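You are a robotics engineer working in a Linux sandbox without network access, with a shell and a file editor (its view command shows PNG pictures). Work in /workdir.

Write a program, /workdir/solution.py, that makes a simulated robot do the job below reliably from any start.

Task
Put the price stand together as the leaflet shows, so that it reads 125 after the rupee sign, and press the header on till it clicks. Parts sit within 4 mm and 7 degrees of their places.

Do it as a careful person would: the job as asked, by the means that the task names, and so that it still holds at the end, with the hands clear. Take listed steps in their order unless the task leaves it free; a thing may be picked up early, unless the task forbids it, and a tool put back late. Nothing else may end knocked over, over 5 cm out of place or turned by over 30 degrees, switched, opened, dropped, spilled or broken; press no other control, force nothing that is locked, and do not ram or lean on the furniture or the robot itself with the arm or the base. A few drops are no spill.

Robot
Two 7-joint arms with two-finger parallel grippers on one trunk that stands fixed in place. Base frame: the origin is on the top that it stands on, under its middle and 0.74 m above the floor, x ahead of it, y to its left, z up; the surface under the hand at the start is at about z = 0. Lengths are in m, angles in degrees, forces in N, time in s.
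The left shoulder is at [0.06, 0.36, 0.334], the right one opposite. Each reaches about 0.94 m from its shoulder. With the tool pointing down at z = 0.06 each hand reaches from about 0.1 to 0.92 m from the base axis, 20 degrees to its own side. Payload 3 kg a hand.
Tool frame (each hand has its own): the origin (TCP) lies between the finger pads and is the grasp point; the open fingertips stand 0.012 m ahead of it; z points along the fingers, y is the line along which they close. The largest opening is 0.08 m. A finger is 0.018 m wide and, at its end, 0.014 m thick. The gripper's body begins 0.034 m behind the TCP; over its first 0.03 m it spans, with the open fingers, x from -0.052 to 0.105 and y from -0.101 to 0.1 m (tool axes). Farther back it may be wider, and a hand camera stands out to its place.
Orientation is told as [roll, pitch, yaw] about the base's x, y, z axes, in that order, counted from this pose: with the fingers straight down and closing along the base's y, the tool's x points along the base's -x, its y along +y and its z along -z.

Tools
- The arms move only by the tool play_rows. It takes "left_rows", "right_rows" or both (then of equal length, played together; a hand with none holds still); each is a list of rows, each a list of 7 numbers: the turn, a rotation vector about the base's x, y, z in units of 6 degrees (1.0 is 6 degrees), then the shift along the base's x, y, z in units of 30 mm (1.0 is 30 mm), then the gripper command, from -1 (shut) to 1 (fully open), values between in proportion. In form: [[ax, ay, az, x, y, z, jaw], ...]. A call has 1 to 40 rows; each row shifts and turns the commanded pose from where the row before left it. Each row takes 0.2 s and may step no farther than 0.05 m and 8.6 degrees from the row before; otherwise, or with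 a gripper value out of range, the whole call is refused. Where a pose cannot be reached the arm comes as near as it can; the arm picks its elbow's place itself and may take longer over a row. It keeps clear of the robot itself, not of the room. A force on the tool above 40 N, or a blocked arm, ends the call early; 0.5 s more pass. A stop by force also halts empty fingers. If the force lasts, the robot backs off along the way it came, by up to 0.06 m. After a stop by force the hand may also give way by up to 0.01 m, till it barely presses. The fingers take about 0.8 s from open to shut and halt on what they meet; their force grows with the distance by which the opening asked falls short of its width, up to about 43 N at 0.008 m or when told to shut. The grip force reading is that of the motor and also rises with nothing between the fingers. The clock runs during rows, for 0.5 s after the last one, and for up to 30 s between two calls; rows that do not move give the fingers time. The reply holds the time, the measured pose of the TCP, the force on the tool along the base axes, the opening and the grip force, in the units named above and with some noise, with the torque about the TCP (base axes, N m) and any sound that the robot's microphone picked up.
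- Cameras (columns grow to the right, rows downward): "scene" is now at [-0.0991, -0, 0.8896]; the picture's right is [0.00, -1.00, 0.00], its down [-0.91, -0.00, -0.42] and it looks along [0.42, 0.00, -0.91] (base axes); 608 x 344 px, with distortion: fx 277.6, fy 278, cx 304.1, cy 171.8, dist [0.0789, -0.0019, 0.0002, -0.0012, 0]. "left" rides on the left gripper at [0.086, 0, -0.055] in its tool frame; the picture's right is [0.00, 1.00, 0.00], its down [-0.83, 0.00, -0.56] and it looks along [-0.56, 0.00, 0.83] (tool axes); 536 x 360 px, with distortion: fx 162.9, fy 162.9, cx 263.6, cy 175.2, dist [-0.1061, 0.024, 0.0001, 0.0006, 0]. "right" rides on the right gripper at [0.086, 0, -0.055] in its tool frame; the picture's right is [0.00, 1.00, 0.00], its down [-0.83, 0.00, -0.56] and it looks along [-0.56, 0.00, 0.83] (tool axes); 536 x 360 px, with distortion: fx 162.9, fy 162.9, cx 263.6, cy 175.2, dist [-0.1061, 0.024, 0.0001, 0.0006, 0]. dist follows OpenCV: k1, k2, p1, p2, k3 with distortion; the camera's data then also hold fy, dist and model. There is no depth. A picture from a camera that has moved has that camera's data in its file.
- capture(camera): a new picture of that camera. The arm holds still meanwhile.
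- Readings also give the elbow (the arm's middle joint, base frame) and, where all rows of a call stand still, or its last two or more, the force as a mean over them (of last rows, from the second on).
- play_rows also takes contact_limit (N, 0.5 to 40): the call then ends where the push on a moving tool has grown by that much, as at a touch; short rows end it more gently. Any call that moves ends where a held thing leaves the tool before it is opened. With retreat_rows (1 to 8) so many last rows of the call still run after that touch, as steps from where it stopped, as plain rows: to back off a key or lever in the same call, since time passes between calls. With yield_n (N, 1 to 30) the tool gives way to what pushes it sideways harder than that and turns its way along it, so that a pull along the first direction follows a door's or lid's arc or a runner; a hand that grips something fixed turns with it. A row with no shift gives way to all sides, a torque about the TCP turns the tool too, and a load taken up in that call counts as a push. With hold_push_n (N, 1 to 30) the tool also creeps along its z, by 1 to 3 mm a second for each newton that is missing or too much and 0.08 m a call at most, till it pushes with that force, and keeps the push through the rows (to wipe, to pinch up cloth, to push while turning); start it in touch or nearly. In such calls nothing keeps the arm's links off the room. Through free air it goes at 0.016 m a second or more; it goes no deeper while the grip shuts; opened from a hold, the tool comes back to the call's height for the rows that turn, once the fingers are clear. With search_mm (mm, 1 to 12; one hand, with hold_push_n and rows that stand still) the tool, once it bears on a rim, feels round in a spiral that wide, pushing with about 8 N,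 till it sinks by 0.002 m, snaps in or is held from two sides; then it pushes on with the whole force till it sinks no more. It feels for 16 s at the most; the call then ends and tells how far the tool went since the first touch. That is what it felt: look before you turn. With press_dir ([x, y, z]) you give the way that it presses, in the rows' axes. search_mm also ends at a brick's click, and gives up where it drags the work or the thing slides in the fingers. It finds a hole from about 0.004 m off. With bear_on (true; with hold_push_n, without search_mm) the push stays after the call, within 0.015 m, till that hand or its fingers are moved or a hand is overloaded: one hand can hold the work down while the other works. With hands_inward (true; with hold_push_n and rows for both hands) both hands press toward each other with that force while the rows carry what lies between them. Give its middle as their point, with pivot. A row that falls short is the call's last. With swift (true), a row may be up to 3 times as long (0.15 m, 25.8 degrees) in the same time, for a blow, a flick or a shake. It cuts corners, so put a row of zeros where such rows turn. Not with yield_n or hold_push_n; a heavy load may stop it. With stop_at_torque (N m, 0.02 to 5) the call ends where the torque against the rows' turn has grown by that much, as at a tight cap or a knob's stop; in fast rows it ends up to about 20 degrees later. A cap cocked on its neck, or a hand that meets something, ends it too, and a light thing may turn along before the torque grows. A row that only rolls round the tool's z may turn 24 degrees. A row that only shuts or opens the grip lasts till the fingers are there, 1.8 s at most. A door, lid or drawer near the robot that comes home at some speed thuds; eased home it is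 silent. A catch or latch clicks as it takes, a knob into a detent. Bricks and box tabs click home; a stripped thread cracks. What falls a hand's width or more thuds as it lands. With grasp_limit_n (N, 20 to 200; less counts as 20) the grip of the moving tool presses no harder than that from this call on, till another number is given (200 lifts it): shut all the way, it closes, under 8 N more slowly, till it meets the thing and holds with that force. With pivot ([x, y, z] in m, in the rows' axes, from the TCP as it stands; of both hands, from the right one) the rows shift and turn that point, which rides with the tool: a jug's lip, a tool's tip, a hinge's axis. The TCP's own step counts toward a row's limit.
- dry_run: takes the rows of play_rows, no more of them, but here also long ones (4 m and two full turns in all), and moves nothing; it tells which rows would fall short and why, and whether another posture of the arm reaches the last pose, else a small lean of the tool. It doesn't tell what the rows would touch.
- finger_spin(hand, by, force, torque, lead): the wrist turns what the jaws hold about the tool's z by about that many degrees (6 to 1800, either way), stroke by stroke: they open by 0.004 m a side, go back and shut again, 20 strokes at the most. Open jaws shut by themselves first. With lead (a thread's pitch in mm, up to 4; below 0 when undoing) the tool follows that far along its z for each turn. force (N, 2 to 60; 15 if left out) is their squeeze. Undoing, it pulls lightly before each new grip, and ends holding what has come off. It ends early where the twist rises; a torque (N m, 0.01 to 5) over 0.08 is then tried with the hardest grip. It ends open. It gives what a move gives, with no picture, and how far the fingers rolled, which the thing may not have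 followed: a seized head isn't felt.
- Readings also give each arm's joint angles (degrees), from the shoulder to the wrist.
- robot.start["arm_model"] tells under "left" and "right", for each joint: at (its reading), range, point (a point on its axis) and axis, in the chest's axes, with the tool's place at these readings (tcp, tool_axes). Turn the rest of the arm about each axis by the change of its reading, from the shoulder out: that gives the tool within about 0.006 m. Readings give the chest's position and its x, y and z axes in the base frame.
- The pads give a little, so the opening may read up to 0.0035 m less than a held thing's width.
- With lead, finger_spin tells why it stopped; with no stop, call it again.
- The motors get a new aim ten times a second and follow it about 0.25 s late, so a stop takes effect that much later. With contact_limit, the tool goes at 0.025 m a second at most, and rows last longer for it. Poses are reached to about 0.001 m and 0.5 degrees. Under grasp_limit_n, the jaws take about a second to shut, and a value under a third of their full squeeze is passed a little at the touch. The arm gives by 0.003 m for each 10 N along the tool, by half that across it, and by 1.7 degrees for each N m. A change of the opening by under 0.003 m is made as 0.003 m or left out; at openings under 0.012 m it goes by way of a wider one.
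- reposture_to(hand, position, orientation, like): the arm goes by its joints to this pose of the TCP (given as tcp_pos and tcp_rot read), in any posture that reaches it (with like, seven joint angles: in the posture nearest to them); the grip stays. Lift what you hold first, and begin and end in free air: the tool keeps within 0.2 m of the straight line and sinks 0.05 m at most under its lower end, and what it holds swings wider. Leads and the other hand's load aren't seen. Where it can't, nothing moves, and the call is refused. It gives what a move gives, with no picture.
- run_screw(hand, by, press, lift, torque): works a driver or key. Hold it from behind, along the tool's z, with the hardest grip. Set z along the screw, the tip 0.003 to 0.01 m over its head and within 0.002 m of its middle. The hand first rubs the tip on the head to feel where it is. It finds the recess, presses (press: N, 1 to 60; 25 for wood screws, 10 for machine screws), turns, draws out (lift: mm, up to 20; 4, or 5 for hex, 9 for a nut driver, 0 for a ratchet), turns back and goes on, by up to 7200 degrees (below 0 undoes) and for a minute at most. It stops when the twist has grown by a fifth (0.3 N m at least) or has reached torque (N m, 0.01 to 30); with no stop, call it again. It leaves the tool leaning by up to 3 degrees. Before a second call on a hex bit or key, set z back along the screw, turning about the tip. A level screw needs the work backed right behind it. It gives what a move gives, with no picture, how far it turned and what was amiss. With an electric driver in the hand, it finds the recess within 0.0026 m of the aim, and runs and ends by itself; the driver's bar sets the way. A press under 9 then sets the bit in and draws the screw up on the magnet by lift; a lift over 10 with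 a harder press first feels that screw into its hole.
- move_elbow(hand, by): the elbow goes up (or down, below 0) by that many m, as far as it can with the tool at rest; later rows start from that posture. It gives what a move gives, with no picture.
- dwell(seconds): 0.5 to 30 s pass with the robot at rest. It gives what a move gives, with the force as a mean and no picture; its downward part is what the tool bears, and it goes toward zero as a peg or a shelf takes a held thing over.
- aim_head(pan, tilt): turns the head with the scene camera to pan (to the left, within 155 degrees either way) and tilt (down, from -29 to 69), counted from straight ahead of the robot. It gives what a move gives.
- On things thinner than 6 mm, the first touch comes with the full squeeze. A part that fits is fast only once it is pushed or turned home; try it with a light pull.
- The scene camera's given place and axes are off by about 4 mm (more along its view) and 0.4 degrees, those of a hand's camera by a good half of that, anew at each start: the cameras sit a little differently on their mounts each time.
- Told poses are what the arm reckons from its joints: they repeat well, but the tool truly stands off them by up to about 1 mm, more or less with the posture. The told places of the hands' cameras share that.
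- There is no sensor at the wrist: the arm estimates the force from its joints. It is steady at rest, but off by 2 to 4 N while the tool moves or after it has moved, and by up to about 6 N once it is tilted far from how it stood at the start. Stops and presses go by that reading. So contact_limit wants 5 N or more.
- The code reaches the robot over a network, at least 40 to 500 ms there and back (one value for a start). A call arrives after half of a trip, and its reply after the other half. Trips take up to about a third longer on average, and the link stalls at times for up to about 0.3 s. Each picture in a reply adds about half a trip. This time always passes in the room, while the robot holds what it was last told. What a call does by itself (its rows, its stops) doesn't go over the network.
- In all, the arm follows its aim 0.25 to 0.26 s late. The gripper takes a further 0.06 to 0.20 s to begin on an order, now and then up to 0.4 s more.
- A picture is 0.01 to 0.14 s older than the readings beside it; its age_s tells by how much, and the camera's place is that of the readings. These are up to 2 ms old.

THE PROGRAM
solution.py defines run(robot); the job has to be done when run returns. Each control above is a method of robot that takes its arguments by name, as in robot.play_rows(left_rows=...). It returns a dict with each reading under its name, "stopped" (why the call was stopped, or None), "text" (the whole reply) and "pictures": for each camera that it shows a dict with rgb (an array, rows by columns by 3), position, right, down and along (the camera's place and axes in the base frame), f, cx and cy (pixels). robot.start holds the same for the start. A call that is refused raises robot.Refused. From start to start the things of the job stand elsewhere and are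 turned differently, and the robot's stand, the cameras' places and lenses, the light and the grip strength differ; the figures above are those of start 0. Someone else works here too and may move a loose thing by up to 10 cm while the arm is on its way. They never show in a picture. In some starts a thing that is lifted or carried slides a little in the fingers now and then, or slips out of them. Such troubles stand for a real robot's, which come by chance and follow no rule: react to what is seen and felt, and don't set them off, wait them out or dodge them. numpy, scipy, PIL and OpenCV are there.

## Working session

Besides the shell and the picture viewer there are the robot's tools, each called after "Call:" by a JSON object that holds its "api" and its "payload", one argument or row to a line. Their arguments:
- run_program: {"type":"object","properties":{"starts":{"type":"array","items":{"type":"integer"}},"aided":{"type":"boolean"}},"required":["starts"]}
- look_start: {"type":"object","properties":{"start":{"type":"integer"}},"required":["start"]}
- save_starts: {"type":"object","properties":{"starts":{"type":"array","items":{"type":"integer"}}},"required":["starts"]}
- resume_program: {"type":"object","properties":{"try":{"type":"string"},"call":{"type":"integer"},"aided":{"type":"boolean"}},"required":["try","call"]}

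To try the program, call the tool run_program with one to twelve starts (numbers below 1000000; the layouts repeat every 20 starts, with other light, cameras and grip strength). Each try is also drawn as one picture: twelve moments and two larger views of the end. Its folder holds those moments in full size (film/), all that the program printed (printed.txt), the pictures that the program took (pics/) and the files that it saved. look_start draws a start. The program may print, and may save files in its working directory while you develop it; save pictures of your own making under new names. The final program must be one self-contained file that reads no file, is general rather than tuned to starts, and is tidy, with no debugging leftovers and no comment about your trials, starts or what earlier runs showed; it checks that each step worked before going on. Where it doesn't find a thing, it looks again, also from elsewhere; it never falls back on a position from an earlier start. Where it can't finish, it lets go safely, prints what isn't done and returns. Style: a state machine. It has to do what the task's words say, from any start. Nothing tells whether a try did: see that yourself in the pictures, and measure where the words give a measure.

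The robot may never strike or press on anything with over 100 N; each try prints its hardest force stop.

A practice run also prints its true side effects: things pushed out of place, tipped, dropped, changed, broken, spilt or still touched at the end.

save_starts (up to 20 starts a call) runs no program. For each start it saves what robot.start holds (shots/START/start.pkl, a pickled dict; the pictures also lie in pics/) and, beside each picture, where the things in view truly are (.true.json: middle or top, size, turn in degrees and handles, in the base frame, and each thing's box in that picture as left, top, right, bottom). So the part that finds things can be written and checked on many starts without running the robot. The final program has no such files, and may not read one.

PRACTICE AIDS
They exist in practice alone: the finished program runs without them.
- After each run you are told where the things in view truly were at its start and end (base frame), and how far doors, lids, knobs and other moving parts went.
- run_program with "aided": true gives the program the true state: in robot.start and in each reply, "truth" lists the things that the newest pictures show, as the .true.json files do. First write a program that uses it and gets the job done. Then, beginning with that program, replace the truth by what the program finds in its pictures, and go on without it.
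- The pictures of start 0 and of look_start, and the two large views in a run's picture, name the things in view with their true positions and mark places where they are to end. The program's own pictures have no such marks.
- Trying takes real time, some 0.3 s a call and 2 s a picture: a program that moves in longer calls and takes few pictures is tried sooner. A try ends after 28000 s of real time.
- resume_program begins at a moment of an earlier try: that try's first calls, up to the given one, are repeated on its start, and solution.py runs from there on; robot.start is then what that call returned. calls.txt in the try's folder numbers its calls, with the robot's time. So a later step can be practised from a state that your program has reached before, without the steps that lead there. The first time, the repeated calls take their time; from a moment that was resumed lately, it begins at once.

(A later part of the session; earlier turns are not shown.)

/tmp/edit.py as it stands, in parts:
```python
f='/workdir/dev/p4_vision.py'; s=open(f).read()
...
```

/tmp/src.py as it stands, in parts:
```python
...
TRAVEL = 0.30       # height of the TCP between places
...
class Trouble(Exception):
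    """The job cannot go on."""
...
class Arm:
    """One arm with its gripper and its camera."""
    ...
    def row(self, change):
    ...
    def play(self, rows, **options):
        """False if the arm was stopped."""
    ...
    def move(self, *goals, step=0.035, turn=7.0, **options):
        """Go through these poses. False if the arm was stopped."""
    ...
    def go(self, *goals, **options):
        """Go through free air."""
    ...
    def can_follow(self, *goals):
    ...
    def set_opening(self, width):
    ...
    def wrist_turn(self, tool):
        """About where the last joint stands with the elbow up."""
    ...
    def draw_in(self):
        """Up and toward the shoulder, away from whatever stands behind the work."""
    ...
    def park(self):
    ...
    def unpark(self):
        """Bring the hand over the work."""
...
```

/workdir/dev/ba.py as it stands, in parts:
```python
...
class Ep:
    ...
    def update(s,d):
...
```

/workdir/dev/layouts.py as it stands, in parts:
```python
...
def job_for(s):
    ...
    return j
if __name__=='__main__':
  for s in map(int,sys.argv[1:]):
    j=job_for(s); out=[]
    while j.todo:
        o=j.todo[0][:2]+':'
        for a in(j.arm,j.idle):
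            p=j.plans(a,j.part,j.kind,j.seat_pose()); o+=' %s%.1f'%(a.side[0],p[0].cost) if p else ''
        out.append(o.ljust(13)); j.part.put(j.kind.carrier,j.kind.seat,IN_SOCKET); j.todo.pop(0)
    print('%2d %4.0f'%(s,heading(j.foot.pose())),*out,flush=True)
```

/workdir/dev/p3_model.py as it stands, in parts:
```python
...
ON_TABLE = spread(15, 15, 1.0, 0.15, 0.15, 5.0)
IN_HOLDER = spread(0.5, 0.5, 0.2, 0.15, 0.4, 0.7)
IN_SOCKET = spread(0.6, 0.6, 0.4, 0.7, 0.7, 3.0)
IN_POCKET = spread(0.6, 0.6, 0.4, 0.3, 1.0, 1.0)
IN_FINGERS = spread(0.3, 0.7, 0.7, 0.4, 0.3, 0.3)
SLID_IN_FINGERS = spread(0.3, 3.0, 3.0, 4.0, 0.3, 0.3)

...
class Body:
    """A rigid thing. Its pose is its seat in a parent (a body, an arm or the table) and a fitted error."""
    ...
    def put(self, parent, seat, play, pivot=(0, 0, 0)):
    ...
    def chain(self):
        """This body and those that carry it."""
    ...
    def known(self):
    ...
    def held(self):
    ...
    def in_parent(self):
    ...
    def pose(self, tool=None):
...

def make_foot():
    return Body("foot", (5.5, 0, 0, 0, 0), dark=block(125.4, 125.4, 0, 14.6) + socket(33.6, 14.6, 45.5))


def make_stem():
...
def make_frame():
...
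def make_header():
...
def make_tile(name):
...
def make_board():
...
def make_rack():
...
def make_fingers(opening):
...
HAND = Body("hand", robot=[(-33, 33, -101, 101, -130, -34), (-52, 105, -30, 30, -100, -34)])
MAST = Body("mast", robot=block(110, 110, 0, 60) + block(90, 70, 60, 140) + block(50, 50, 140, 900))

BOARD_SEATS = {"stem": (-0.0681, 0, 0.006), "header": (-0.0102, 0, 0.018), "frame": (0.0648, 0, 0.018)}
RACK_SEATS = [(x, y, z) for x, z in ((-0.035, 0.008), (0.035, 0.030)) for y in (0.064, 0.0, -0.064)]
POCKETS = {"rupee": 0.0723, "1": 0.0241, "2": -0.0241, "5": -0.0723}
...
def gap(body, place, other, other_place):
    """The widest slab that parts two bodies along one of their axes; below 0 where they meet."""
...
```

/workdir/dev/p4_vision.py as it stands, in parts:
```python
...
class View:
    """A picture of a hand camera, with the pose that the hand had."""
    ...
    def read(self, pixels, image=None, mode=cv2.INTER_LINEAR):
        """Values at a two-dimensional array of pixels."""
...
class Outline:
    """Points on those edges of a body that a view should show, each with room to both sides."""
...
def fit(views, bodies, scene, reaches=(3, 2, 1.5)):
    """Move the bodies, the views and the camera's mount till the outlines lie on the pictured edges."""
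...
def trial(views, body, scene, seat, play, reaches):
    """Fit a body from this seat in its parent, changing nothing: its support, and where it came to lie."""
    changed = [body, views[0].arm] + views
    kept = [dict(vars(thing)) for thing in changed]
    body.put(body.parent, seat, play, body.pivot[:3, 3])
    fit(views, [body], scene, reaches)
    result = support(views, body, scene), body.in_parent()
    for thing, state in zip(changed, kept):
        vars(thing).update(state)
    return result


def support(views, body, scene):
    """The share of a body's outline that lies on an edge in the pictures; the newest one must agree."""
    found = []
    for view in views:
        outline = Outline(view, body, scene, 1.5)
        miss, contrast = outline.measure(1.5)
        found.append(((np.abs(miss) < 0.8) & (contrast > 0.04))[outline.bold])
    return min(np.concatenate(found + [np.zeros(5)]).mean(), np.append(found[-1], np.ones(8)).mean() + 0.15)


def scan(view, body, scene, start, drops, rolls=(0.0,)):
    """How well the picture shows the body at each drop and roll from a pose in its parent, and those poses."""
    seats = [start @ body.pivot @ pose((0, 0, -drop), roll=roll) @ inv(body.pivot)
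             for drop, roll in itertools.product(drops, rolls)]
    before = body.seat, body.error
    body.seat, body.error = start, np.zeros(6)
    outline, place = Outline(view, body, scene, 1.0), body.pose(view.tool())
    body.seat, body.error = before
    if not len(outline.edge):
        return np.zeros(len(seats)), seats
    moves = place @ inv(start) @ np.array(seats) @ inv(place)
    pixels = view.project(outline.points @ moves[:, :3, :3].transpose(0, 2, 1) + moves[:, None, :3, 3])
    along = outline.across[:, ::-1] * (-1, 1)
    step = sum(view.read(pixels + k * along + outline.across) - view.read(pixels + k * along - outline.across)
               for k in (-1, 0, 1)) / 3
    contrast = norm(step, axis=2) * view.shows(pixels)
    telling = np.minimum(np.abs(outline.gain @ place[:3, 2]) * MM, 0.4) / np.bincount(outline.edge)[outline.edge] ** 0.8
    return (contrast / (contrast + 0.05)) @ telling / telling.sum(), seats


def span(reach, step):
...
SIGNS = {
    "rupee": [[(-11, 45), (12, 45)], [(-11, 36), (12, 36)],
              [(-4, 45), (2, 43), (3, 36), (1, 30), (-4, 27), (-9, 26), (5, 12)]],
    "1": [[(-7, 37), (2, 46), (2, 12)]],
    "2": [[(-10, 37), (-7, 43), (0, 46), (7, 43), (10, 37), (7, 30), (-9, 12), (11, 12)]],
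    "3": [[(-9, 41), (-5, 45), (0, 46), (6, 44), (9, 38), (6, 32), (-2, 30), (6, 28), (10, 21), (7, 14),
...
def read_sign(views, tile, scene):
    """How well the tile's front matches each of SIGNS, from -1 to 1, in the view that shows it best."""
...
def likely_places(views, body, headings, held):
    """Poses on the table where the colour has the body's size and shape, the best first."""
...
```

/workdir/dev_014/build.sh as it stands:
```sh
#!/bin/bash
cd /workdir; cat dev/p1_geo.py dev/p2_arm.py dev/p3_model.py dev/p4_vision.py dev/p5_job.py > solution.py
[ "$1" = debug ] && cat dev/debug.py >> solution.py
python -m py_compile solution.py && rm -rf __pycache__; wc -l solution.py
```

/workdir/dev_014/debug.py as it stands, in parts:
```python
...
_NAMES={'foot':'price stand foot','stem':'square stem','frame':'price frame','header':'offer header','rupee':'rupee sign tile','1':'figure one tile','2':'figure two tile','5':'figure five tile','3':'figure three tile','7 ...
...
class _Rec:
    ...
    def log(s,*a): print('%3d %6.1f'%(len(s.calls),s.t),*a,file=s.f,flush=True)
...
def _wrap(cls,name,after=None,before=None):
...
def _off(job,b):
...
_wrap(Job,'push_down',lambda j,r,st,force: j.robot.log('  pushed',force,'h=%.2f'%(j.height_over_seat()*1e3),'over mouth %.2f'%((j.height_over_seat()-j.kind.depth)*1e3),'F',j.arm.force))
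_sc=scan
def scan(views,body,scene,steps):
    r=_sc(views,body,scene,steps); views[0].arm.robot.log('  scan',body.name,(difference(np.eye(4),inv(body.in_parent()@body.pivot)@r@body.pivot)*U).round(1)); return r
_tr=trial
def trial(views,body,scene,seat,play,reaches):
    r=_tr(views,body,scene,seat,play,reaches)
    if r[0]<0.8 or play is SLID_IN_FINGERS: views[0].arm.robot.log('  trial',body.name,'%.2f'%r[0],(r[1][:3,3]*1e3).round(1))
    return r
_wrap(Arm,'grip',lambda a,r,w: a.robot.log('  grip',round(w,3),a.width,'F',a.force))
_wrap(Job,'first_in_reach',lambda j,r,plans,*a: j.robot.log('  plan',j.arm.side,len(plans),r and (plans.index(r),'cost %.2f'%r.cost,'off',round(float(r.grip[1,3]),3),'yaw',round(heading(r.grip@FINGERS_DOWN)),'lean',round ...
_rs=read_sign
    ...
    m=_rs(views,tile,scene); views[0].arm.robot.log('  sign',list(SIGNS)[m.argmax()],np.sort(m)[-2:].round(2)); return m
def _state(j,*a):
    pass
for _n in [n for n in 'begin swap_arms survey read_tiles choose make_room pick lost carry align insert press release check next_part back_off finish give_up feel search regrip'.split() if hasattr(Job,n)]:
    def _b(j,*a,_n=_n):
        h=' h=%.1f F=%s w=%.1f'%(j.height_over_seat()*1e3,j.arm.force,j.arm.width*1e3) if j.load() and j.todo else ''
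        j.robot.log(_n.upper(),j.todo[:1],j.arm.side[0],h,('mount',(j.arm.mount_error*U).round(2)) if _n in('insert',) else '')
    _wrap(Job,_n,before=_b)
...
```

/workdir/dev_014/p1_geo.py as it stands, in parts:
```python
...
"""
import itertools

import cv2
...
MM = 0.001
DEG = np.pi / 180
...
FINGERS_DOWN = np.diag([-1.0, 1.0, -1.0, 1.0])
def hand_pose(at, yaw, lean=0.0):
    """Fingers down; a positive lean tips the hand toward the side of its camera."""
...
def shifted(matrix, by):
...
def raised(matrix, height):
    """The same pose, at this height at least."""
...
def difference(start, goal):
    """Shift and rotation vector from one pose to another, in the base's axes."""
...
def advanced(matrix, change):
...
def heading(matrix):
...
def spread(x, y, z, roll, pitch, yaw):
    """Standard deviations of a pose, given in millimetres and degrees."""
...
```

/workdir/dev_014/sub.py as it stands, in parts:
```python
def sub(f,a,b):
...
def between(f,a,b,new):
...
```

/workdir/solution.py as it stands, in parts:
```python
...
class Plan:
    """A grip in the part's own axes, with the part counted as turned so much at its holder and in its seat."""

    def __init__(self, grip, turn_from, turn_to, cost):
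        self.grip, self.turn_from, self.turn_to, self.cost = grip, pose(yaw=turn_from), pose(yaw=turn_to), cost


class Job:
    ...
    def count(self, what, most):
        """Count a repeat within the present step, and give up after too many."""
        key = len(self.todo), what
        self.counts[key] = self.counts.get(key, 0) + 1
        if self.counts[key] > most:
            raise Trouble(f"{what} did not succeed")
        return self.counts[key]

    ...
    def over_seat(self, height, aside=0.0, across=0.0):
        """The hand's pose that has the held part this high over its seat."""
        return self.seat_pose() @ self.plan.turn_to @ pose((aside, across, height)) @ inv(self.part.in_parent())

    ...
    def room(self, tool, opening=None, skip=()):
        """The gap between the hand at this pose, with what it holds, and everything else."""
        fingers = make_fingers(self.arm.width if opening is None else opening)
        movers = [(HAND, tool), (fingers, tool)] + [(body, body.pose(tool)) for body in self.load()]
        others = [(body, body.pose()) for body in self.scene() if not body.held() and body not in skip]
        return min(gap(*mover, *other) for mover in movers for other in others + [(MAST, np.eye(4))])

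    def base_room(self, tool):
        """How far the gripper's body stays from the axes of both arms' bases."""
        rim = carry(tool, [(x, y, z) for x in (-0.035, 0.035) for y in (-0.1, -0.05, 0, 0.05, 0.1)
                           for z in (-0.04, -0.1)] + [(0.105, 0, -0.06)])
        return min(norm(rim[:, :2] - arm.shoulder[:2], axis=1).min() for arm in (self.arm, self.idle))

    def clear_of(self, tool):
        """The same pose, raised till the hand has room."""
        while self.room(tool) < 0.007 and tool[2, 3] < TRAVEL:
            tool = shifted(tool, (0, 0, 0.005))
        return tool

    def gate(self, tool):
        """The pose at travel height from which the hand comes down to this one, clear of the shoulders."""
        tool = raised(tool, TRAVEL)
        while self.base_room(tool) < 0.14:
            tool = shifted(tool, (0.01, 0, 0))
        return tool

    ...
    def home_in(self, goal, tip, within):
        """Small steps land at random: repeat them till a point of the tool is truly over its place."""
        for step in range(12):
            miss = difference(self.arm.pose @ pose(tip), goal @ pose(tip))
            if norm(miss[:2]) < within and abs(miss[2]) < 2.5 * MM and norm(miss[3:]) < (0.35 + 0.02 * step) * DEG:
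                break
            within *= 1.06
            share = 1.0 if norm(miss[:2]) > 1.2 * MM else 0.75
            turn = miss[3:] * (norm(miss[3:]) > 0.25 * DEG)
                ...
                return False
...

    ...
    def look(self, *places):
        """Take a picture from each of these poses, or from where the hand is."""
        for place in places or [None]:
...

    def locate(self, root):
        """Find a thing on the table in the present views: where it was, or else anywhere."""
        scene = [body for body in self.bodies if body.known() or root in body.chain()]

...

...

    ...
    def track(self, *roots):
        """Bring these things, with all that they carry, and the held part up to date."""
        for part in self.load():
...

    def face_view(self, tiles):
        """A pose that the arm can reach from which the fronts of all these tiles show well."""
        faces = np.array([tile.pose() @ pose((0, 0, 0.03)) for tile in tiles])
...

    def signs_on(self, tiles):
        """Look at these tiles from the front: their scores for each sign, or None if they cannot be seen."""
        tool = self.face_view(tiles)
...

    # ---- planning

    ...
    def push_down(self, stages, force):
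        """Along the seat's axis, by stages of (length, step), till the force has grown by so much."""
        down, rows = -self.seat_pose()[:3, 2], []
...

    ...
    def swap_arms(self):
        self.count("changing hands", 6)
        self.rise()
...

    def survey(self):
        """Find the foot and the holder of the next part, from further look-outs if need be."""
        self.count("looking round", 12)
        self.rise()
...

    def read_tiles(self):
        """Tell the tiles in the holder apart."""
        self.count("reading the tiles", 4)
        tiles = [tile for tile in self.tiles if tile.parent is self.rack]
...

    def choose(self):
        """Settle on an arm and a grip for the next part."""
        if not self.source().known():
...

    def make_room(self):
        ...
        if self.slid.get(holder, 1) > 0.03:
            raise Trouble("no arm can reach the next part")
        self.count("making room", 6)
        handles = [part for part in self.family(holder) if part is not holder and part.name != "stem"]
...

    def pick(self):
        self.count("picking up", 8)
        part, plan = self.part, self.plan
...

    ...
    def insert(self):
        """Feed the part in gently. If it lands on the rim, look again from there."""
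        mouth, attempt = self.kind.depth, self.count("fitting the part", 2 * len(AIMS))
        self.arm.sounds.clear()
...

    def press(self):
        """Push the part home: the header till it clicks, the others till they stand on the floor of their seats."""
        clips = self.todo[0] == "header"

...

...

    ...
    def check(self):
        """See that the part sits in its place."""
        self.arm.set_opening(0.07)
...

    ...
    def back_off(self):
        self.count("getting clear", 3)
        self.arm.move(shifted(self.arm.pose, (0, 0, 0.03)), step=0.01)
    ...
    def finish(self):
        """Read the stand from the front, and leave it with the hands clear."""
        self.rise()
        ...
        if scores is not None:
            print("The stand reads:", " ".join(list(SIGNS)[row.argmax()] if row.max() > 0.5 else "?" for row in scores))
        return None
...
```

```bash
cd /workdir; cat > dev/p5_job.py <<'E'
# ---------------------------------------------------------------- the job

ORDER = ["stem", "frame", "rupee", "1", "2", "5", "header"]
LOOK_OUTS = [[(0.30, 0.02, 0), (0.32, 0.13, 45), (0.30, 0.03, 90), (0.30, 0.11, 150)],   # x, y across, yaw
             [(0.40, 0.25, 90), (0.28, 0.18, 60), (0.24, -0.02, 60)],
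             [(0.38, 0.0, 0), (0.38, 0.05, 130), (0.34, 0.24, 120)]]
# Aims that are tried in turn at a rim: along the fingers' closing line, which is seen best, and across it.
AIMS = [(0.0, 0.0)] + sorted(itertools.product(span(1.2 * MM, 0.6 * MM), span(2.1 * MM, 0.7 * MM)),
                             key=lambda aim: np.hypot(1.6 * aim[0], aim[1]))
SHIFTS = [pose(yaw=angle)[:3, 0] * length for length in (0.016, 0.029, 0.042) for angle in range(0, 360, 30)]
MOST_SHIFT = 0.043      # how far a loose thing may be slid in all
NO_WAY = 6.0            # the cost of a step for which there is no grip


class Kind:
    """How a thing may be gripped; for a part also where it goes, how deep it enters and how hard it is pushed."""

    def __init__(self, thickness, grip_height, offsets, turns, carrier=None, seat=(0, 0, 0), depth=0.0, pushes=()):
        self.thickness, self.grip_height, self.offsets, self.turns = thickness, grip_height, offsets, turns
        self.carrier, self.seat, self.depth, self.pushes = carrier, pose(seat), depth, pushes

    def place(self):
        return self.carrier.pose() @ self.seat


TILE_GRIP = 0.005, 0.066, (0, 0.008, -0.008), (0,)
FOOT_GRIP = 0.0336, 0.038, (0,), (0, 90)


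class Plan:
    """A grip in the part's own axes, with the part counted as turned so much at its holder and in its seat."""

    def __init__(self, grip, turn_from, turn_to, cost):
        self.grip, self.turn_from, self.turn_to, self.cost = grip, pose(yaw=turn_from), pose(yaw=turn_to), cost


class Job:
    def __init__(self, robot):
        self.robot = robot
        self.arm, self.idle = Arm(robot, "left"), Arm(robot, "right")
        self.roots = self.foot, self.board, self.rack = make_foot(), make_board(), make_rack()
        self.parts = {part.name: part for part in (make_stem(), make_frame(), make_header())}
        for name, part in self.parts.items():
            part.put(self.board, pose(BOARD_SEATS[name]), IN_HOLDER)
        self.tiles = [make_tile("tile") for _ in RACK_SEATS]
        for tile, seat in zip(self.tiles, RACK_SEATS):
            tile.put(self.rack, pose(seat), IN_HOLDER)
        stem, frame, header = self.parts.values()
        self.bodies = [*self.roots, stem, frame, header, *self.tiles]
        self.kinds = {
            "stem": Kind(0.020, 0.073, (0,), (0, 90, 180, 270), self.foot, (0, 0, 0.0142), 0.0318, (20, 30)),
            "frame": Kind(0.014, 0.068, (0, 0.0482, -0.0482), (0,), stem, (0, 0, 0.0648), 0.0202, (20, 30)),
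            "header": Kind(0.004, 0.050, (0, 0.02, -0.02, 0.04, -0.04), (0, 180), frame, (0, 0, 0.078), 0.020,
                           (25, 32, 39))}
        for name, across in POCKETS.items():
            self.kinds[name] = Kind(*TILE_GRIP, frame, (0, across, 0.028), 0.050, (9, 14))
        self.todo = list(ORDER)
        self.views = []
        self.plan = self.origin = self.gripped = None
        self.arranged = self.pressed_home = False
        self.counts = {}
        self.slid = {root: np.zeros(3) for root in self.roots}
        self.stuck_arms = set()

    @property
    def part(self):
        return self.parts[self.todo[0]]

    @property
    def kind(self):
        return self.kinds[self.todo[0]]

    def count(self, what, most):
        """Count a repeat within the present step, and give up after too many."""
        key = len(self.todo), what
        self.counts[key] = self.counts.get(key, 0) + 1
        if self.counts[key] > most:
            raise Trouble(f"{what} did not succeed")
        return self.counts[key]

    def scene(self):
        return [body for body in self.bodies if body.known()]

    def family(self, root):
        return [body for body in self.scene() if root in body.chain()]

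    def load(self):
        return [body for body in self.scene() if body.held()]

    def tiles_read(self):
        return all(name in self.parts for name in POCKETS)

    def source(self):
        """The thing on the table that is needed next, besides the foot."""
        return self.part.chain()[-1] if self.tiles_read() else self.rack

    def over_seat(self, height, aside=0.0, across=0.0):
        """The hand's pose that has the held part this high over its seat."""
        return self.kind.place() @ self.plan.turn_to @ pose((aside, across, height)) @ inv(self.part.in_parent())

    def height_over_seat(self):
        return (inv(self.kind.place()) @ self.part.pose())[2, 3]

    # ---- room for the hand

    def room(self, tool, opening=None, skip=()):
        """The gap between the hand at this pose, with what it holds, and everything else."""
        fingers = make_fingers(self.arm.width if opening is None else opening)
        movers = [(HAND, tool), (fingers, tool)] + [(body, body.pose(tool)) for body in self.load()]
        others = [(body, body.pose()) for body in self.scene() if not body.held() and body not in skip]
        return min(gap(*mover, *other) for mover in movers for other in others + [(MAST, np.eye(4))])

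    def base_room(self, tool):
        """How far the gripper's body stays from the axes of both arms' bases."""
        rim = carry(tool, [(x, y, z) for x in (-0.035, 0.035) for y in (-0.1, -0.05, 0, 0.05, 0.1)
                           for z in (-0.04, -0.1)] + [(0.105, 0, -0.06)])
        return min(norm(rim[:, :2] - arm.shoulder[:2], axis=1).min() for arm in (self.arm, self.idle))

    def clear_of(self, tool):
        """The same pose, raised till the hand has room."""
        while self.room(tool) < 0.007 and tool[2, 3] < TRAVEL:
            tool = shifted(tool, (0, 0, 0.005))
        return tool

    def gate(self, tool):
        """The pose at travel height from which the hand comes down to this one, clear of the shoulders."""
        tool = raised(tool, TRAVEL)
        while self.base_room(tool) < 0.14:
            tool = shifted(tool, (0.01, 0, 0))
        return tool

    def rise(self):
        if self.arm.pose[2, 3] < TRAVEL - 0.01:
            clear = self.clear_of(shifted(self.arm.pose, (0, 0, 0.025)))
            self.arm.go(clear, self.gate(clear))

    def home_in(self, goal, tip, within):
        """Small steps land at random: repeat them till a point of the tool is truly over its place."""
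        for step in range(12):
            miss = difference(self.arm.pose @ pose(tip), goal @ pose(tip))
            if norm(miss[:2]) < within and abs(miss[2]) < 2.5 * MM and norm(miss[3:]) < (0.35 + 0.02 * step) * DEG:
                break
            within *= 1.06
            share = 1.0 if norm(miss[:2]) > 1.2 * MM else 0.75
            turn = miss[3:] * (norm(miss[3:]) > 0.25 * DEG)
            change = np.r_[share * miss[:2], miss[2] + 1.5 * MM * (step % 2), turn]
            if not self.arm.move(advanced(self.arm.pose @ pose(tip), change) @ inv(pose(tip)), step=0.003,
                                 contact_limit=6):
                return False
        return True

    # ---- looking

    def look(self, *places):
        """Take a picture from each of these poses, or from where the hand is."""
        for place in places or [None]:
            if place is not None:
                self.arm.go(place)
            picture = self.robot.capture(camera=self.arm.side)["pictures"][self.arm.side]
            self.views.append(View(self.arm, picture))
            if self.load():
                self.follow_slide()

    def follow_slide(self):
        """See whether the held part has sunk between the pads; if so, the older views no longer hold."""
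        part, view, scene = self.part, self.views[-1], self.scene()
        off_centre = abs(part.pivot[1, 3]) > 0.012
        rolls = span(20, 1.0) if off_centre else (0.0,)
        scores, seats = scan(view, part, scene, self.gripped, np.arange(-2, 34, 0.5) * MM, rolls)
        moves = np.array([norm(difference(part.in_parent(), seat) * (1, 1, 1, 0.05, 0.05, 0.05)) for seat in seats])
        if scores.max() > scores[moves <= max(moves.min(), 1.5 * MM)].max() + 0.06:
            seat = seats[scores.argmax()]
            part.put(self.arm, seat, SLID_IN_FINGERS if off_centre else IN_FINGERS, inv(seat)[:3, 3])
            self.views = [view]

    def locate(self, root):
        """Find a thing on the table in the present views: where it was, or else anywhere."""
        scene = [body for body in self.bodies if body.known() or root in body.chain()]

        def attempt(place):
            return trial(self.views, root, scene, place, ON_TABLE, (6, 4, 2.5, 1.5))

        quality, place = attempt(root.pose()) if root.known() else (0, None)
        if quality < 0.75:
            middle = heading(root.pose()) if root.known() else (-7 if root is self.foot else 0)
            others = [body.pose()[:3, 3] for body in self.roots if body is not root and body.known()]
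            places = likely_places(self.views, root, middle + np.arange(-45, 46, 3), self.load())
            trials = [attempt(place) for place in places
                      if all(norm(place[:3, 3] - other) > 0.06 for other in others)]
            quality, place = max(trials + [(quality, place)], key=lambda result: result[0])
        if quality >= 0.7:
            root.put(None, pose((*place[:2, 3], 0), heading(place)), ON_TABLE)
        return quality >= 0.7

    def track(self, *roots):
        """Bring these things, with all that they carry, and the held part up to date."""
        if not all(self.locate(root) for root in roots):
            return False
        fit(self.views, sum((self.family(root) for root in roots), self.load()), self.scene())
        return True

    def face_view(self, tiles):
        """A pose that the arm can reach from which the fronts of all these tiles show well."""
        faces = np.array([tile.pose() @ pose((0, 0, 0.03)) for tile in tiles])
        middle = pose(faces[:, :3, 3].mean(0), heading(faces[0]))
        choices = []
        for yaw, back, side, height in itertools.product(range(-90, 91, 30), (0.0, 0.03, 0.06, 0.09, 0.12),
                                                         (0.0, 0.05, 0.1), (0.1, 0.13, 0.16, 0.2)):
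            tool = middle @ hand_pose((-back, -np.sign(yaw) * side, height), yaw)
            camera = tool @ self.arm.told_mount
            rays = faces[:, :3, 3] - camera[:3, 3]
            local = rays @ camera[:3, :3]
            framed = (np.abs(local[:, 0]) < 1.3 * local[:, 2]) & (np.abs(local[:, 1] / local[:, 2] + 0.33) < 0.57)
            if framed.all() and self.arm.strain(tool) < 1 and self.base_room(tool) > 0.1:
                choices.append((-((rays @ middle[:3, 0]) / norm(rays, axis=1) ** 2).min(), tool))
        roomy = (tool for _, tool in sorted(choices, key=lambda choice: choice[0]) if self.room(tool) > 0.02)
        return next((tool for tool in itertools.islice(roomy, 12) if self.arm.can_follow(self.gate(tool), tool)), None)

    def signs_on(self, tiles):
        """Look at these tiles from the front: their scores for each sign, or None if they cannot be seen."""
        tool = self.face_view(tiles)
        if tool is None:
            return None
        self.views = []
        self.look(self.gate(tool), tool)
        found = self.track(tiles[0].chain()[-1])
        scores = np.array([read_sign(self.views, tile, self.scene()) for tile in tiles])
        self.rise()
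        return scores * found

    # ---- planning

    def plans(self, arm, thing, kind, seating=True):
        """The grips with which an arm might take a thing, and seat it too, the easiest first."""
        found, opening = [], kind.thickness + 0.02
        for turn, yaw, offset, lean in itertools.product(
                (0, 90) if 90 in kind.turns else (0,), (90, -90), kind.offsets, range(-32, 33, 8)):
            grip = hand_pose((0, offset, kind.grip_height), yaw, lean)
            pick = thing.pose() @ pose(yaw=turn) @ grip
            if arm.strain(pick) > 1 or self.base_room(pick) < 0.065:
                continue
            for turn_to in kind.turns if seating else (0,):
                place = kind.place() @ pose(yaw=turn_to) @ grip if seating else pick
                swing = abs(arm.wrist_turn(pick) - arm.wrist_turn(place))
                strain = max(arm.strain(tool) for tool in (pick, self.gate(pick), self.gate(place), place))
                cramp = max(0.0, 0.115 - min(self.base_room(pick), self.base_room(place)))
                cost = (abs(lean) / 16 + abs(offset) / (max(kind.offsets) or 1) + swing / 150
                        + 6 * max(0.0, strain - 0.85) + 60 * cramp)
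                if strain <= 1 and swing <= 165:
                    found.append((Plan(grip, turn, turn_to, cost), pick, place))
        return (plan for plan, pick, place in sorted(found, key=lambda entry: entry[0].cost)
                if gap(HAND, plan.grip, thing, np.eye(4)) > 0.002 and self.room(pick, opening, [thing]) > 0.004
                and self.room(place, opening, [thing]) > 0.0005)

    def least_cost(self, arm, name):
        best = next(self.plans(arm, self.parts[name], self.kinds[name]), None)
        return min(best.cost, NO_WAY - 1) if best else NO_WAY

    def first_in_reach(self, thing, kind, shift=None):
        """The easiest grip that the arm can follow to the part's seat, or through a shift over the table."""
        for plan in itertools.islice(self.plans(self.arm, thing, kind, shift is None), 14):
            pick = thing.pose() @ plan.turn_from @ plan.grip
            above = shifted(pick, (0, 0, 0.045))
            margin = [shifted(pick, (-0.003, side, -0.002)) for side in (-0.003, 0.003)]
            if shift is None:
                place = kind.place() @ plan.turn_to @ plan.grip
                onward = [above, self.gate(above), self.gate(place), shifted(place, (0, 0, 0.06)), place]
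            else:
                onward = [shifted(pick, shift), shifted(above, shift)]
            if self.arm.can_follow(self.gate(above), above, *margin, *onward):
                return plan
        return None

    def outlook(self, names):
        """The cost of each of these steps in turn for the better arm, as the things stand."""
        costs = []
        with unchanged(self.bodies):
            for name in names:
                part, kind = self.parts[name], self.kinds[name]
                if part.known():
                    costs.append(min(self.least_cost(arm, name) for arm in (self.arm, self.idle)))
                part.put(kind.carrier, kind.seat, IN_SOCKET)
        return np.array(costs)

    def rated_shifts(self, root, names):
        """The ways to slide a thing over the table, with the cost of these steps afterwards, the best first."""
        rated = []
        for shift in SHIFTS:
            place = shifted(root.pose(), shift)
            others = [(body, body.pose()) for body in self.roots if body is not root and body.known()]
            others += [(MAST, np.eye(4))] + [(ARM_BASE, pose(arm.shoulder * (1, 1, 0))) for arm in (self.arm, self.idle)]
            if norm(self.slid[root] + shift) < MOST_SHIFT and all(
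                    gap(root, place, *other) >= min(0.008, gap(root, root.pose(), *other)) for other in others):
                with unchanged([root]):
                    root.put(None, place, ON_TABLE)
                    rated.append((self.outlook(names).sum() + 30 * norm(shift), shift))
        return sorted(rated, key=lambda entry: entry[0])

    # ---- gripping and pushing

    def take_hold(self, thing, kind, plan):
        """Come down on a thing, looking on the way, and grip it. False if it was not there to be gripped."""
        root = thing.chain()[-1]
        before = root.pose()

        def above(height, aside=0.0):
            return thing.pose() @ plan.turn_from @ pose((aside, 0, height)) @ plan.grip

        def in_place():
            return self.track(root) and norm(difference(before, root.pose())[:3]) < 0.01

        self.arm.set_opening(0.06)
        self.views = []
        self.look(self.gate(above(0.045)))
        if not in_place():
            return False
        aside = 0.03 * max((1, -1), key=lambda sign: self.base_room(above(0.06, 0.03 * sign)))
        self.look(self.clear_of(above(0.06, aside)), self.clear_of(above(0.035)))
        if not in_place() or support(self.views[-2:], thing, self.scene()) < 0.4:
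            return False
        self.arm.grip(kind.thickness + 0.02)
        if not (self.arm.move(above(0), step=0.005, contact_limit=8) and self.home_in(above(0), (0, 0, 0), 0.6 * MM)):
            self.arm.go(above(0.04))
            return False
        self.arm.grip(0)
        if abs(self.arm.width - kind.thickness) > 0.003:
            self.let_go(kind)
            return False
        return True

    def let_go(self, kind):
        self.arm.laden = False
        self.arm.grip(kind.thickness + 0.016)
        self.arm.go(shifted(self.arm.pose, (0, 0, 0.04)), step=0.01)

    def slide(self, root, shift):
        """Slide the bare foot by its socket, or a holder by a part that stands in it. False if out of reach."""
        handles = [root] if root is self.foot else [part for part in self.family(root) if part is not root]
        for handle in sorted(handles, key=lambda part: abs(np.cross(part.pose()[:3, 3] - root.pose()[:3, 3], shift)[2])):
            kind = Kind(*FOOT_GRIP) if handle is root else self.kinds.get(handle.name, Kind(*TILE_GRIP))
            plan = self.first_in_reach(handle, kind, shift)
            if plan:
                if self.take_hold(handle, kind, plan):
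                    start = self.arm.pose
                    self.arm.move(shifted(start, shift), step=0.002, contact_limit=15)
                    moved = difference(start, self.arm.pose)[:3] * (1, 1, 0)
                    root.put(None, shifted(root.pose(), 0.95 * moved), ON_TABLE)
                    self.slid[root] = self.slid[root] + moved
                    self.stuck_arms.clear()
                    self.let_go(kind)
                return True
        return False

    def push_down(self, stages, force):
        """Along the seat's axis, by stages of (length, step), till the force has grown by so much."""
        down, rows = -self.kind.place()[:3, 2], []
        for length, step in stages:
            count = max(1, int(np.ceil(length / step)))
            rows += [self.arm.row(np.r_[down * max(length, 0) / count, 0, 0, 0])] * count
        self.arm.play(rows, contact_limit=force)

    def draw_out(self):
        """Lift the held part along the seat's axis till it is well over the rim."""
        length = self.kind.depth + 0.02 - self.height_over_seat()
        self.arm.go(shifted(self.arm.pose, length * self.kind.place()[:3, 2]), step=0.005)

    # ---- the states; each returns the next

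    def begin(self):
        self.arm.draw_in()
        self.idle.park()
        self.arm.unpark()
        return self.survey

    def swap_arms(self):
        self.count("changing hands", 6)
        self.rise()
        self.arm.park()
        self.arm, self.idle = self.idle, self.arm
        self.arm.unpark()
        return self.survey

    def survey(self):
        """Find the foot and the holder that is needed next, from further look-outs if need be."""
        self.count("looking round", 14)
        self.rise()
        needed = [self.foot] + ([] if self.load() else [self.source()])
        if not self.load():
            self.arm.set_opening(0.08)
        self.views = []
        across = -self.arm.sign
        for look_outs in LOOK_OUTS:
            self.look(*[hand_pose((x, 0.03 + across * y, TRAVEL + 0.02), across * yaw) for x, y, yaw in look_outs])
            if self.track(*needed):
                for root in self.roots:
                    if not root.known():
                        self.locate(root)
                return self.carry if self.load() else self.choose
        if self.load():
            raise Trouble("the foot was not found")
        return self.swap_arms

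    def read_tiles(self):
        """Tell the tiles in the holder apart."""
        self.count("reading the tiles", 4)
        scores = self.signs_on(self.tiles)
        if scores is None:
            return self.swap_arms
        names = {list(SIGNS)[sign]: self.tiles[row] for row, sign in zip(*linear_sum_assignment(-scores))
                 if scores[row, sign] > 0.6}
        if any(name not in names for name in POCKETS):
            return self.survey
        for name, tile in names.items():
            tile.name = name
        self.parts.update(names)
        return self.choose

    def arrange(self):
        """Slide the bare foot a little if some part could not be brought to it where it stands."""
        costs = self.outlook(ORDER)
        if costs.max() == NO_WAY and self.count("placing the foot", 9) < 4:
            deepest = max(self.foot.pose()[0, 3], self.rack.pose()[0, 3] + 0.035)     # the leaflet stands behind
            for cost, shift in self.rated_shifts(self.foot, ORDER):
                if cost < costs.sum() - 2 and self.foot.pose()[0, 3] + shift[0] <= deepest:
                    return self.survey if self.slide(self.foot, shift) else self.swap_arms
        self.arranged = True
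        return self.choose

    def choose(self):
        """Settle on an arm and a grip for the next part."""
        if not self.tiles_read():
            return self.read_tiles
        if not self.arranged:
            return self.arrange
        if not self.source().known():
            return self.swap_arms
        self.count("planning", 20)
        self.rise()
        own, other = (NO_WAY if arm in self.stuck_arms else self.least_cost(arm, self.todo[0])
                      for arm in (self.arm, self.idle))
        if other < NO_WAY and (own == NO_WAY or other + 1.2 < own):
            return self.swap_arms
        self.plan = self.first_in_reach(self.part, self.kind) if own < NO_WAY else None
        if self.plan:
            return self.pick
        self.stuck_arms.add(self.arm)
        return self.swap_arms if other < NO_WAY else self.make_room

    def make_room(self):
        """Slide the holder a little, to where an arm can take the next part."""
        self.count("making room", 6)
        holder, name = self.source(), self.todo[0]
        for_other_arm = []
        for cost, shift in self.rated_shifts(holder, [name])[:12]:
            with unchanged([holder]):
                holder.put(None, shifted(holder.pose(), 0.85 * shift), ON_TABLE)
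                helps = self.first_in_reach(self.part, self.kind) is not None
                if self.least_cost(self.idle, name) < NO_WAY:
                    for_other_arm.append(shift)
            if helps and self.slide(holder, shift):
                return self.survey
        if not for_other_arm:
            raise Trouble("no arm can reach the next part")
        return self.survey if self.idle.parked and self.slide(holder, for_other_arm[0]) else self.swap_arms

    def pick(self):
        """Grip the part, in its holder or, to press it again, in its seat."""
        self.count("picking up", 8)
        part, plan = self.part, self.plan
        if not self.take_hold(part, self.kind, plan):
            return self.survey
        self.origin = part.parent, part.seat, plan.turn_from
        off = difference(plan.grip, inv(part.pose() @ plan.turn_from) @ self.arm.pose) * (0, 1, 1, 1, 0, 0)
        grip = advanced(plan.grip, off)
        self.gripped, seated = inv(grip), part.parent is self.kind.carrier
        part.put(self.arm, self.gripped, IN_FINGERS, grip[:3, 3])
        self.arm.laden, self.pressed_home = True, False
        if seated:
            return self.press
        self.arm.go(shifted(self.arm.pose, (0, 0, 0.025)), step=0.005)
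        return self.carry

    def carry(self):
        self.rise()
        self.arm.go(self.gate(self.over_seat(0)), step=0.025)
        self.views = []
        self.look()
        return self.align if self.track(self.foot) else self.survey

    def align(self):
        """Look at the part and its seat together: from both sides, then from just over the rim."""
        self.count("lining up", 2 * len(AIMS))
        mouth = self.kind.depth
        for height, aside in ((0.03, 0.03), (0.022, -0.03)):
            self.look(self.clear_of(self.over_seat(mouth + height, aside)))
            if not self.track(self.foot):
                return self.survey
        self.arm.go(self.clear_of(self.over_seat(mouth + 0.022)))
        free = self.arm.move(self.over_seat(mouth + 0.007), step=0.004, contact_limit=6)
        self.look()
        if not self.track(self.foot):
            return self.survey
        if free and len(self.views) >= 3:
            return self.insert
        self.draw_out()
        return self.align

    def insert(self):
        """Feed the part in gently. If it lands on the rim, look again and try the next aim."""
        mouth, attempt = self.kind.depth, self.count("fitting the part", len(AIMS))
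        goal = self.over_seat(mouth + 0.003, *AIMS[attempt - 1])
        self.arm.sounds.clear()
        if self.home_in(goal, self.part.in_parent()[:3, 3], 0.25 * MM):
            self.push_down([(0.008, 0.001), (mouth - 0.008, 0.003), (0.009, 0.001)], 6)
        if self.height_over_seat() > 2.5 * MM:
            self.views = []
            self.look()
        if self.height_over_seat() < mouth - 0.005:
            return self.press
        self.draw_out()
        return self.align

    def press(self):
        """Push the part home: the header till it clicks, the others till they stand on the floor of their seats."""
        clips = self.todo[0] == "header"

        def home():
            if clips:
                return any("snap" in sound or "click" in sound for sound in self.arm.sounds)
            return self.height_over_seat() < 2.5 * MM

        for k, force in enumerate(self.kind.pushes):
            if not home() or (k == 0 and self.part not in self.tiles):
                self.push_down([(max(self.height_over_seat(), 0) + 0.004 + 0.0005 * force, 0.001)], force)
        self.pressed_home = home() or (clips and self.height_over_seat() < 1.0 * MM)
        if self.pressed_home:
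            return self.release
        self.draw_out()
        self.views = []
        return self.align

    def release(self):
        self.let_go(self.kind)
        return self.check

    def check(self):
        """See that the part sits in its place."""
        part, kind = self.part, self.kind
        part.put(kind.carrier, kind.seat, IN_POCKET if part in self.tiles else IN_SOCKET)
        self.arm.set_opening(0.07)
        start, front = self.arm.pose, kind.place()[:3, 0]
        self.views = []
        self.look(*[self.clear_of(shifted(start, aside * front)) for aside in (0.035, -0.04)])
        if not self.track(self.foot):
            self.look(self.gate(start))
            if not self.track(self.foot):
                raise Trouble("the stand is no longer in view")
        rises = np.arange(-2, kind.depth / MM + 5, 0.5) * MM
        scores = sum(scan(view, part, self.scene(), kind.seat, -rises)[0] for view in self.views) / len(self.views)
        rise = rises[np.argmax(scores + 0.08 * (rises < 1.5 * MM))]
        part.put(kind.carrier, kind.seat @ pose((0, 0, rise * (rise > 2.5 * MM))), part.play)
        self.track(self.foot)
        if support(self.views, part, self.scene()) < 0.5:
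            part.put(*self.origin[:2], IN_HOLDER)
            return self.survey
        if rise > 2.5 * MM or not self.pressed_home:
            self.plan.turn_from = self.plan.turn_to
            return self.pick
        self.todo.pop(0)
        self.stuck_arms.clear()
        return self.choose if self.todo else self.finish

    def lost(self):
        """The part has left the fingers: it may have sunk into its seat, or back into its holder."""
        self.count("holding on to the part", 4)
        over_seat = norm((inv(self.kind.place()) @ self.part.pose())[:2, 3]) < 0.004
        self.part.put(*self.origin[:2], IN_HOLDER)
        self.let_go(self.kind)
        return self.check if over_seat else self.survey

    def back_off(self):
        self.count("getting clear", 3)
        self.arm.move(shifted(self.arm.pose, (0, 0, 0.03)), step=0.01)
        return self.survey

    def give_up(self):
        """Stand a held part back in its holder, and lift the hand clear."""
        if self.load():
            holder, seat, turn = self.origin
            tool = holder.pose() @ seat @ turn @ inv(self.part.in_parent())
            self.rise()
            self.arm.go(self.gate(tool), shifted(tool, (0, 0, 0.04)))
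            self.arm.move(shifted(tool, (0, 0, -0.003)), step=0.003, contact_limit=6)
            self.part.put(holder, seat, IN_HOLDER)
            self.let_go(self.kind)
        self.rise()

    def finish(self):
        """Read the stand from the front, and leave it with the hands clear."""
        self.rise()
        scores = self.signs_on([self.parts[name] for name in POCKETS])
        if scores is not None:
            print("The stand reads:", " ".join(list(SIGNS)[row.argmax()] if row.max() > 0.5 else "?" for row in scores))


def run(robot):
    job = Job(robot)
    state, failed = job.begin, False
    while state:
        try:
            state = state()
        except (Slipped, Bumped, Trouble, robot.Refused) as trouble:
            if failed or not job.todo:
                return
            if isinstance(trouble, Slipped):
                state = job.lost
            elif isinstance(trouble, Bumped):
                state = job.back_off
            else:
                print(f"Not done: {', '.join(job.todo)} ({trouble})")
                state, failed = job.give_up, True
E
cat > /tmp/e4.py <<'E'
exec(open('/workdir/dev/sub.py').read())
sub('p1_geo.py','import itertools\n','import contextlib\nimport itertools\n')
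sub('p3_model.py','IN_FINGERS = spread(0.3, 0.7, 0.7, 0.4, 0.3, 0.3)\nSLID_IN_FINGERS = spread(0.3, 3.0, 3.0, 4.0, 0.3, 0.3)','IN_FINGERS = spread(0.2, 0.5, 1.5, 0.3, 0.3, 0.3)\nSLID_IN_FINGERS = spread(0.2, 1.5, 2.0, 2.0, 0.3, 0.3)')
sub('p3_model.py','IN_SOCKET = spread(0.6, 0.6, 0.4, 0.7, 0.7, 3.0)','IN_SOCKET = spread(0.4, 0.4, 0.3, 1.0, 0.7, 2.0)')
sub('p3_model.py','IN_POCKET = spread(0.6, 0.6, 0.4, 0.3, 1.0, 1.0)','IN_POCKET = spread(0.5, 0.5, 0.3, 0.3, 1.0, 1.0)')
sub('p3_model.py','''
BOARD_SEATS =''','''ARM_BASE = Body("arm's base", robot=[(-150, 75, -75, 75, 0, 140), (-150, 30, -100, 100, 0, 140)])

BOARD_SEATS =''')
sub('p3_model.py','def make_foot():','''@contextlib.contextmanager
def unchanged(things):
    """Try something out: afterwards these things are as they were."""
    kept = [dict(vars(thing)) for thing in things]
    try:
        yield
    finally:
        for thing, state in zip(things, kept):
            vars(thing).update(state)


def make_foot():''')
between('p4_vision.py','    changed = [body, views[0].arm]','def support','''    with unchanged([body, views[0].arm] + views):
        body.put(body.parent, seat, play, body.pivot[:3, 3])
        fit(views, [body], scene, reaches)
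        return support(views, body, scene), body.in_parent()


''')
between('p4_vision.py','    before = body.seat, body.error','    if not len(outline.edge):\n        return np.zeros(len(seats))','''    with unchanged([body]):
        body.seat, body.error = start, np.zeros(6)
        outline, place = Outline(view, body, scene, 1.0), body.pose(view.tool())
''')
between('debug.py','_sc=scan','_tr=trial','''_fs=Job.follow_slide
def _follow(j):
    a=j.part.in_parent(); s=j.part.seat; _fs(j)
    if j.part.seat is not s: j.robot.log('  SLIDE',j.part.name,(difference(a,j.part.in_parent())*U).round(1),_off(j,j.part))
Job.follow_slide=_follow
_wrap(Job,'slide',lambda j,r,root,shift: j.robot.log('  slide',root.name,(shift*1e3).round(),r,(j.slid[root]*1e3).round()))
_wrap(Job,'outlook',lambda j,r,names: j.robot.log('  outlook',r) if len(names)>1 and not any(f.name=='rated_shifts' for f in traceback.extract_stack()) else None)
_su=support
def support(views,body,scene):
    r=_su(views,body,scene); f=traceback.extract_stack()[-2]
    if f.name in('check','take_hold'): views[0].arm.robot.log('  seen',f.name,body.name,'%.2f'%r,'z %.1f'%(body.seat[2,3]*1e3))
    return r
''')
sub('debug.py',"if r[0]<0.8 or play is SLID_IN_FINGERS:","if r[0]<0.8:")
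sub('debug.py',"lambda j,r,plans,*a: j.robot.log('  plan',j.arm.side,len(plans),r and (plans.index(r),'cost %.2f'%r.cost,'off',round(float(r.grip[1,3]),3),'yaw',round(heading(r.grip@FINGERS_DOWN)),'lean',round(np.degrees(np.arcsin(-r.grip[2,0]))*-1),round(heading(r.turn_from)),round(heading(r.turn_to)))))",
 "lambda j,r,b,*a: j.robot.log('  plan',j.arm.side[0],b.name,r and 'c%.1f o%d y%d l%d %d>%d'%(r.cost,r.grip[1,3]*1e3,round(heading(r.grip@FINGERS_DOWN)),round(np.degrees(np.arcsin(-r.grip[2,0]))),round(heading(r.turn_from)),round(heading(r.turn_to)))))")
sub('debug.py',"next_part back_off","arrange back_off")
sub('debug.py',"('mount',(j.arm.mount_error*U).round(2)) if _n in('insert',) else ''","'D %s mount %s'%(_diff(j),(j.arm.mount_error*U).round(2)) if _n in('insert',) else ''")
sub('debug.py',"def _state(j,*a):\n    pass","""def _diff(j):
    t=j.robot.truth
    try: T=lambda b:(carry(b.pose(),[0,0,b.height/2])-t[_NAMES[b.name]]['centre'])*1e3; d=T(j.part)-T(j.kind.carrier)
    except KeyError: return '?'
    fw=-j.arm.pose[:3,0]*(1,1,0); fw/=norm(fw); return (np.array([fw,np.cross([0,0,1],fw),[0,0,1]])@d).round(1)""")
between('layouts.py',"if __name__",None,'''if __name__=='__main__':
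  import time; np.set_printoptions(precision=1,suppress=True)
  for s in map(int,sys.argv[1:]):
    j=job_for(s); t=time.time(); c=j.outlook(ORDER); print(s,c,end=' ')
    if c.max()==NO_WAY:
        deepest=max(j.foot.pose()[0,3],j.rack.pose()[0,3]+.035)
        for cost,sh in j.rated_shifts(j.foot,ORDER):
            if j.foot.pose()[0,3]+sh[0]<=deepest: j.foot.seat=shifted(j.foot.seat,sh); print('->',(sh*1e3).round(),j.outlook(ORDER),end=' '); break
    print('%.0fs'%(time.time()-t),flush=True)
''')
E
python /tmp/e4.py && dev/build.sh debug; (python dev/layouts.py 0 1 2 3 4 5 6 7 8 9 > /tmp/l1 & python dev/layouts.py 10 11 12 13 14 15 16 17 18 19 > /tmp/l2; wait); cat /tmp/l1 /tmp/l2
```

```text
1407 solution.py
0 [0.6 0.2 0.3 0.2 0.1 1.6 0.1] 0s
1 [0.3 0.4 0.5 0.4 0.3 0.3 0.4] 0s
2 [2.5 0.  0.5 1.  6.  6.  1. ] -> [21. 36.  0.] [2.5 0.  1.  1.  1.6 0.1 1. ] 9s
3 [0.1 0.2 0.2 0.2 0.1 0.1 0.1] 0s
4 [0.3 0.5 0.4 0.1 0.1 0.1 0.2] 0s
5 [0.3 0.7 1.  0.2 0.2 0.2 0.5] 0s
6 [0.2 0.1 0.3 0.2 0.7 0.2 0. ] 0s
7 [0.4 0.4 0.4 0.  1.5 0.1 0.2] 0s
8 [0.1 0.2 0.3 0.5 0.2 6.  0.1] -> [ 0. 42.  0.] [0.1 0.2 0.3 0.5 0.2 0.2 0.2] 9s
9 [0.4 1.1 0.2 0.1 0.  1.1 0.7] 0s
10 [2.7 0.6 0.4 0.3 0.3 0.2 1.6] 0s
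11 [0.5 0.4 0.4 0.4 0.3 0.3 0.4] 0s
12 [0.8 0.3 0.4 0.3 0.2 0.2 0.3] 0s
13 [0.1 0.  0.4 0.6 0.3 6.  0.1] -> [-25.  14.   0.] [0.1 0.  0.4 0.6 0.3 0.3 0.2] 8s
14 [0.1 0.  0.6 0.1 0.9 0.5 0. ] 0s
15 [2.7 0.3 0.7 0.8 0.3 0.3 2.3] 0s
16 [0.2 0.2 0.3 0.7 0.2 6.  0.2] -> [-29.   0.   0.] [0.2 0.2 0.3 0.6 0.2 0.2 0.2] 9s
17 [0.3 0.3 0.9 0.1 0.  0.4 0.2] 0s
18 [0.4 0.6 2.5 2.3 0.  0.  0.2] 0s
19 [0.7 0.1 6.  0.8 0.1 0.6 0.1] -> [ -8. -14.   0.] [0.7 0.1 1.6 0.6 0.  0.1 0.1] 7s
```

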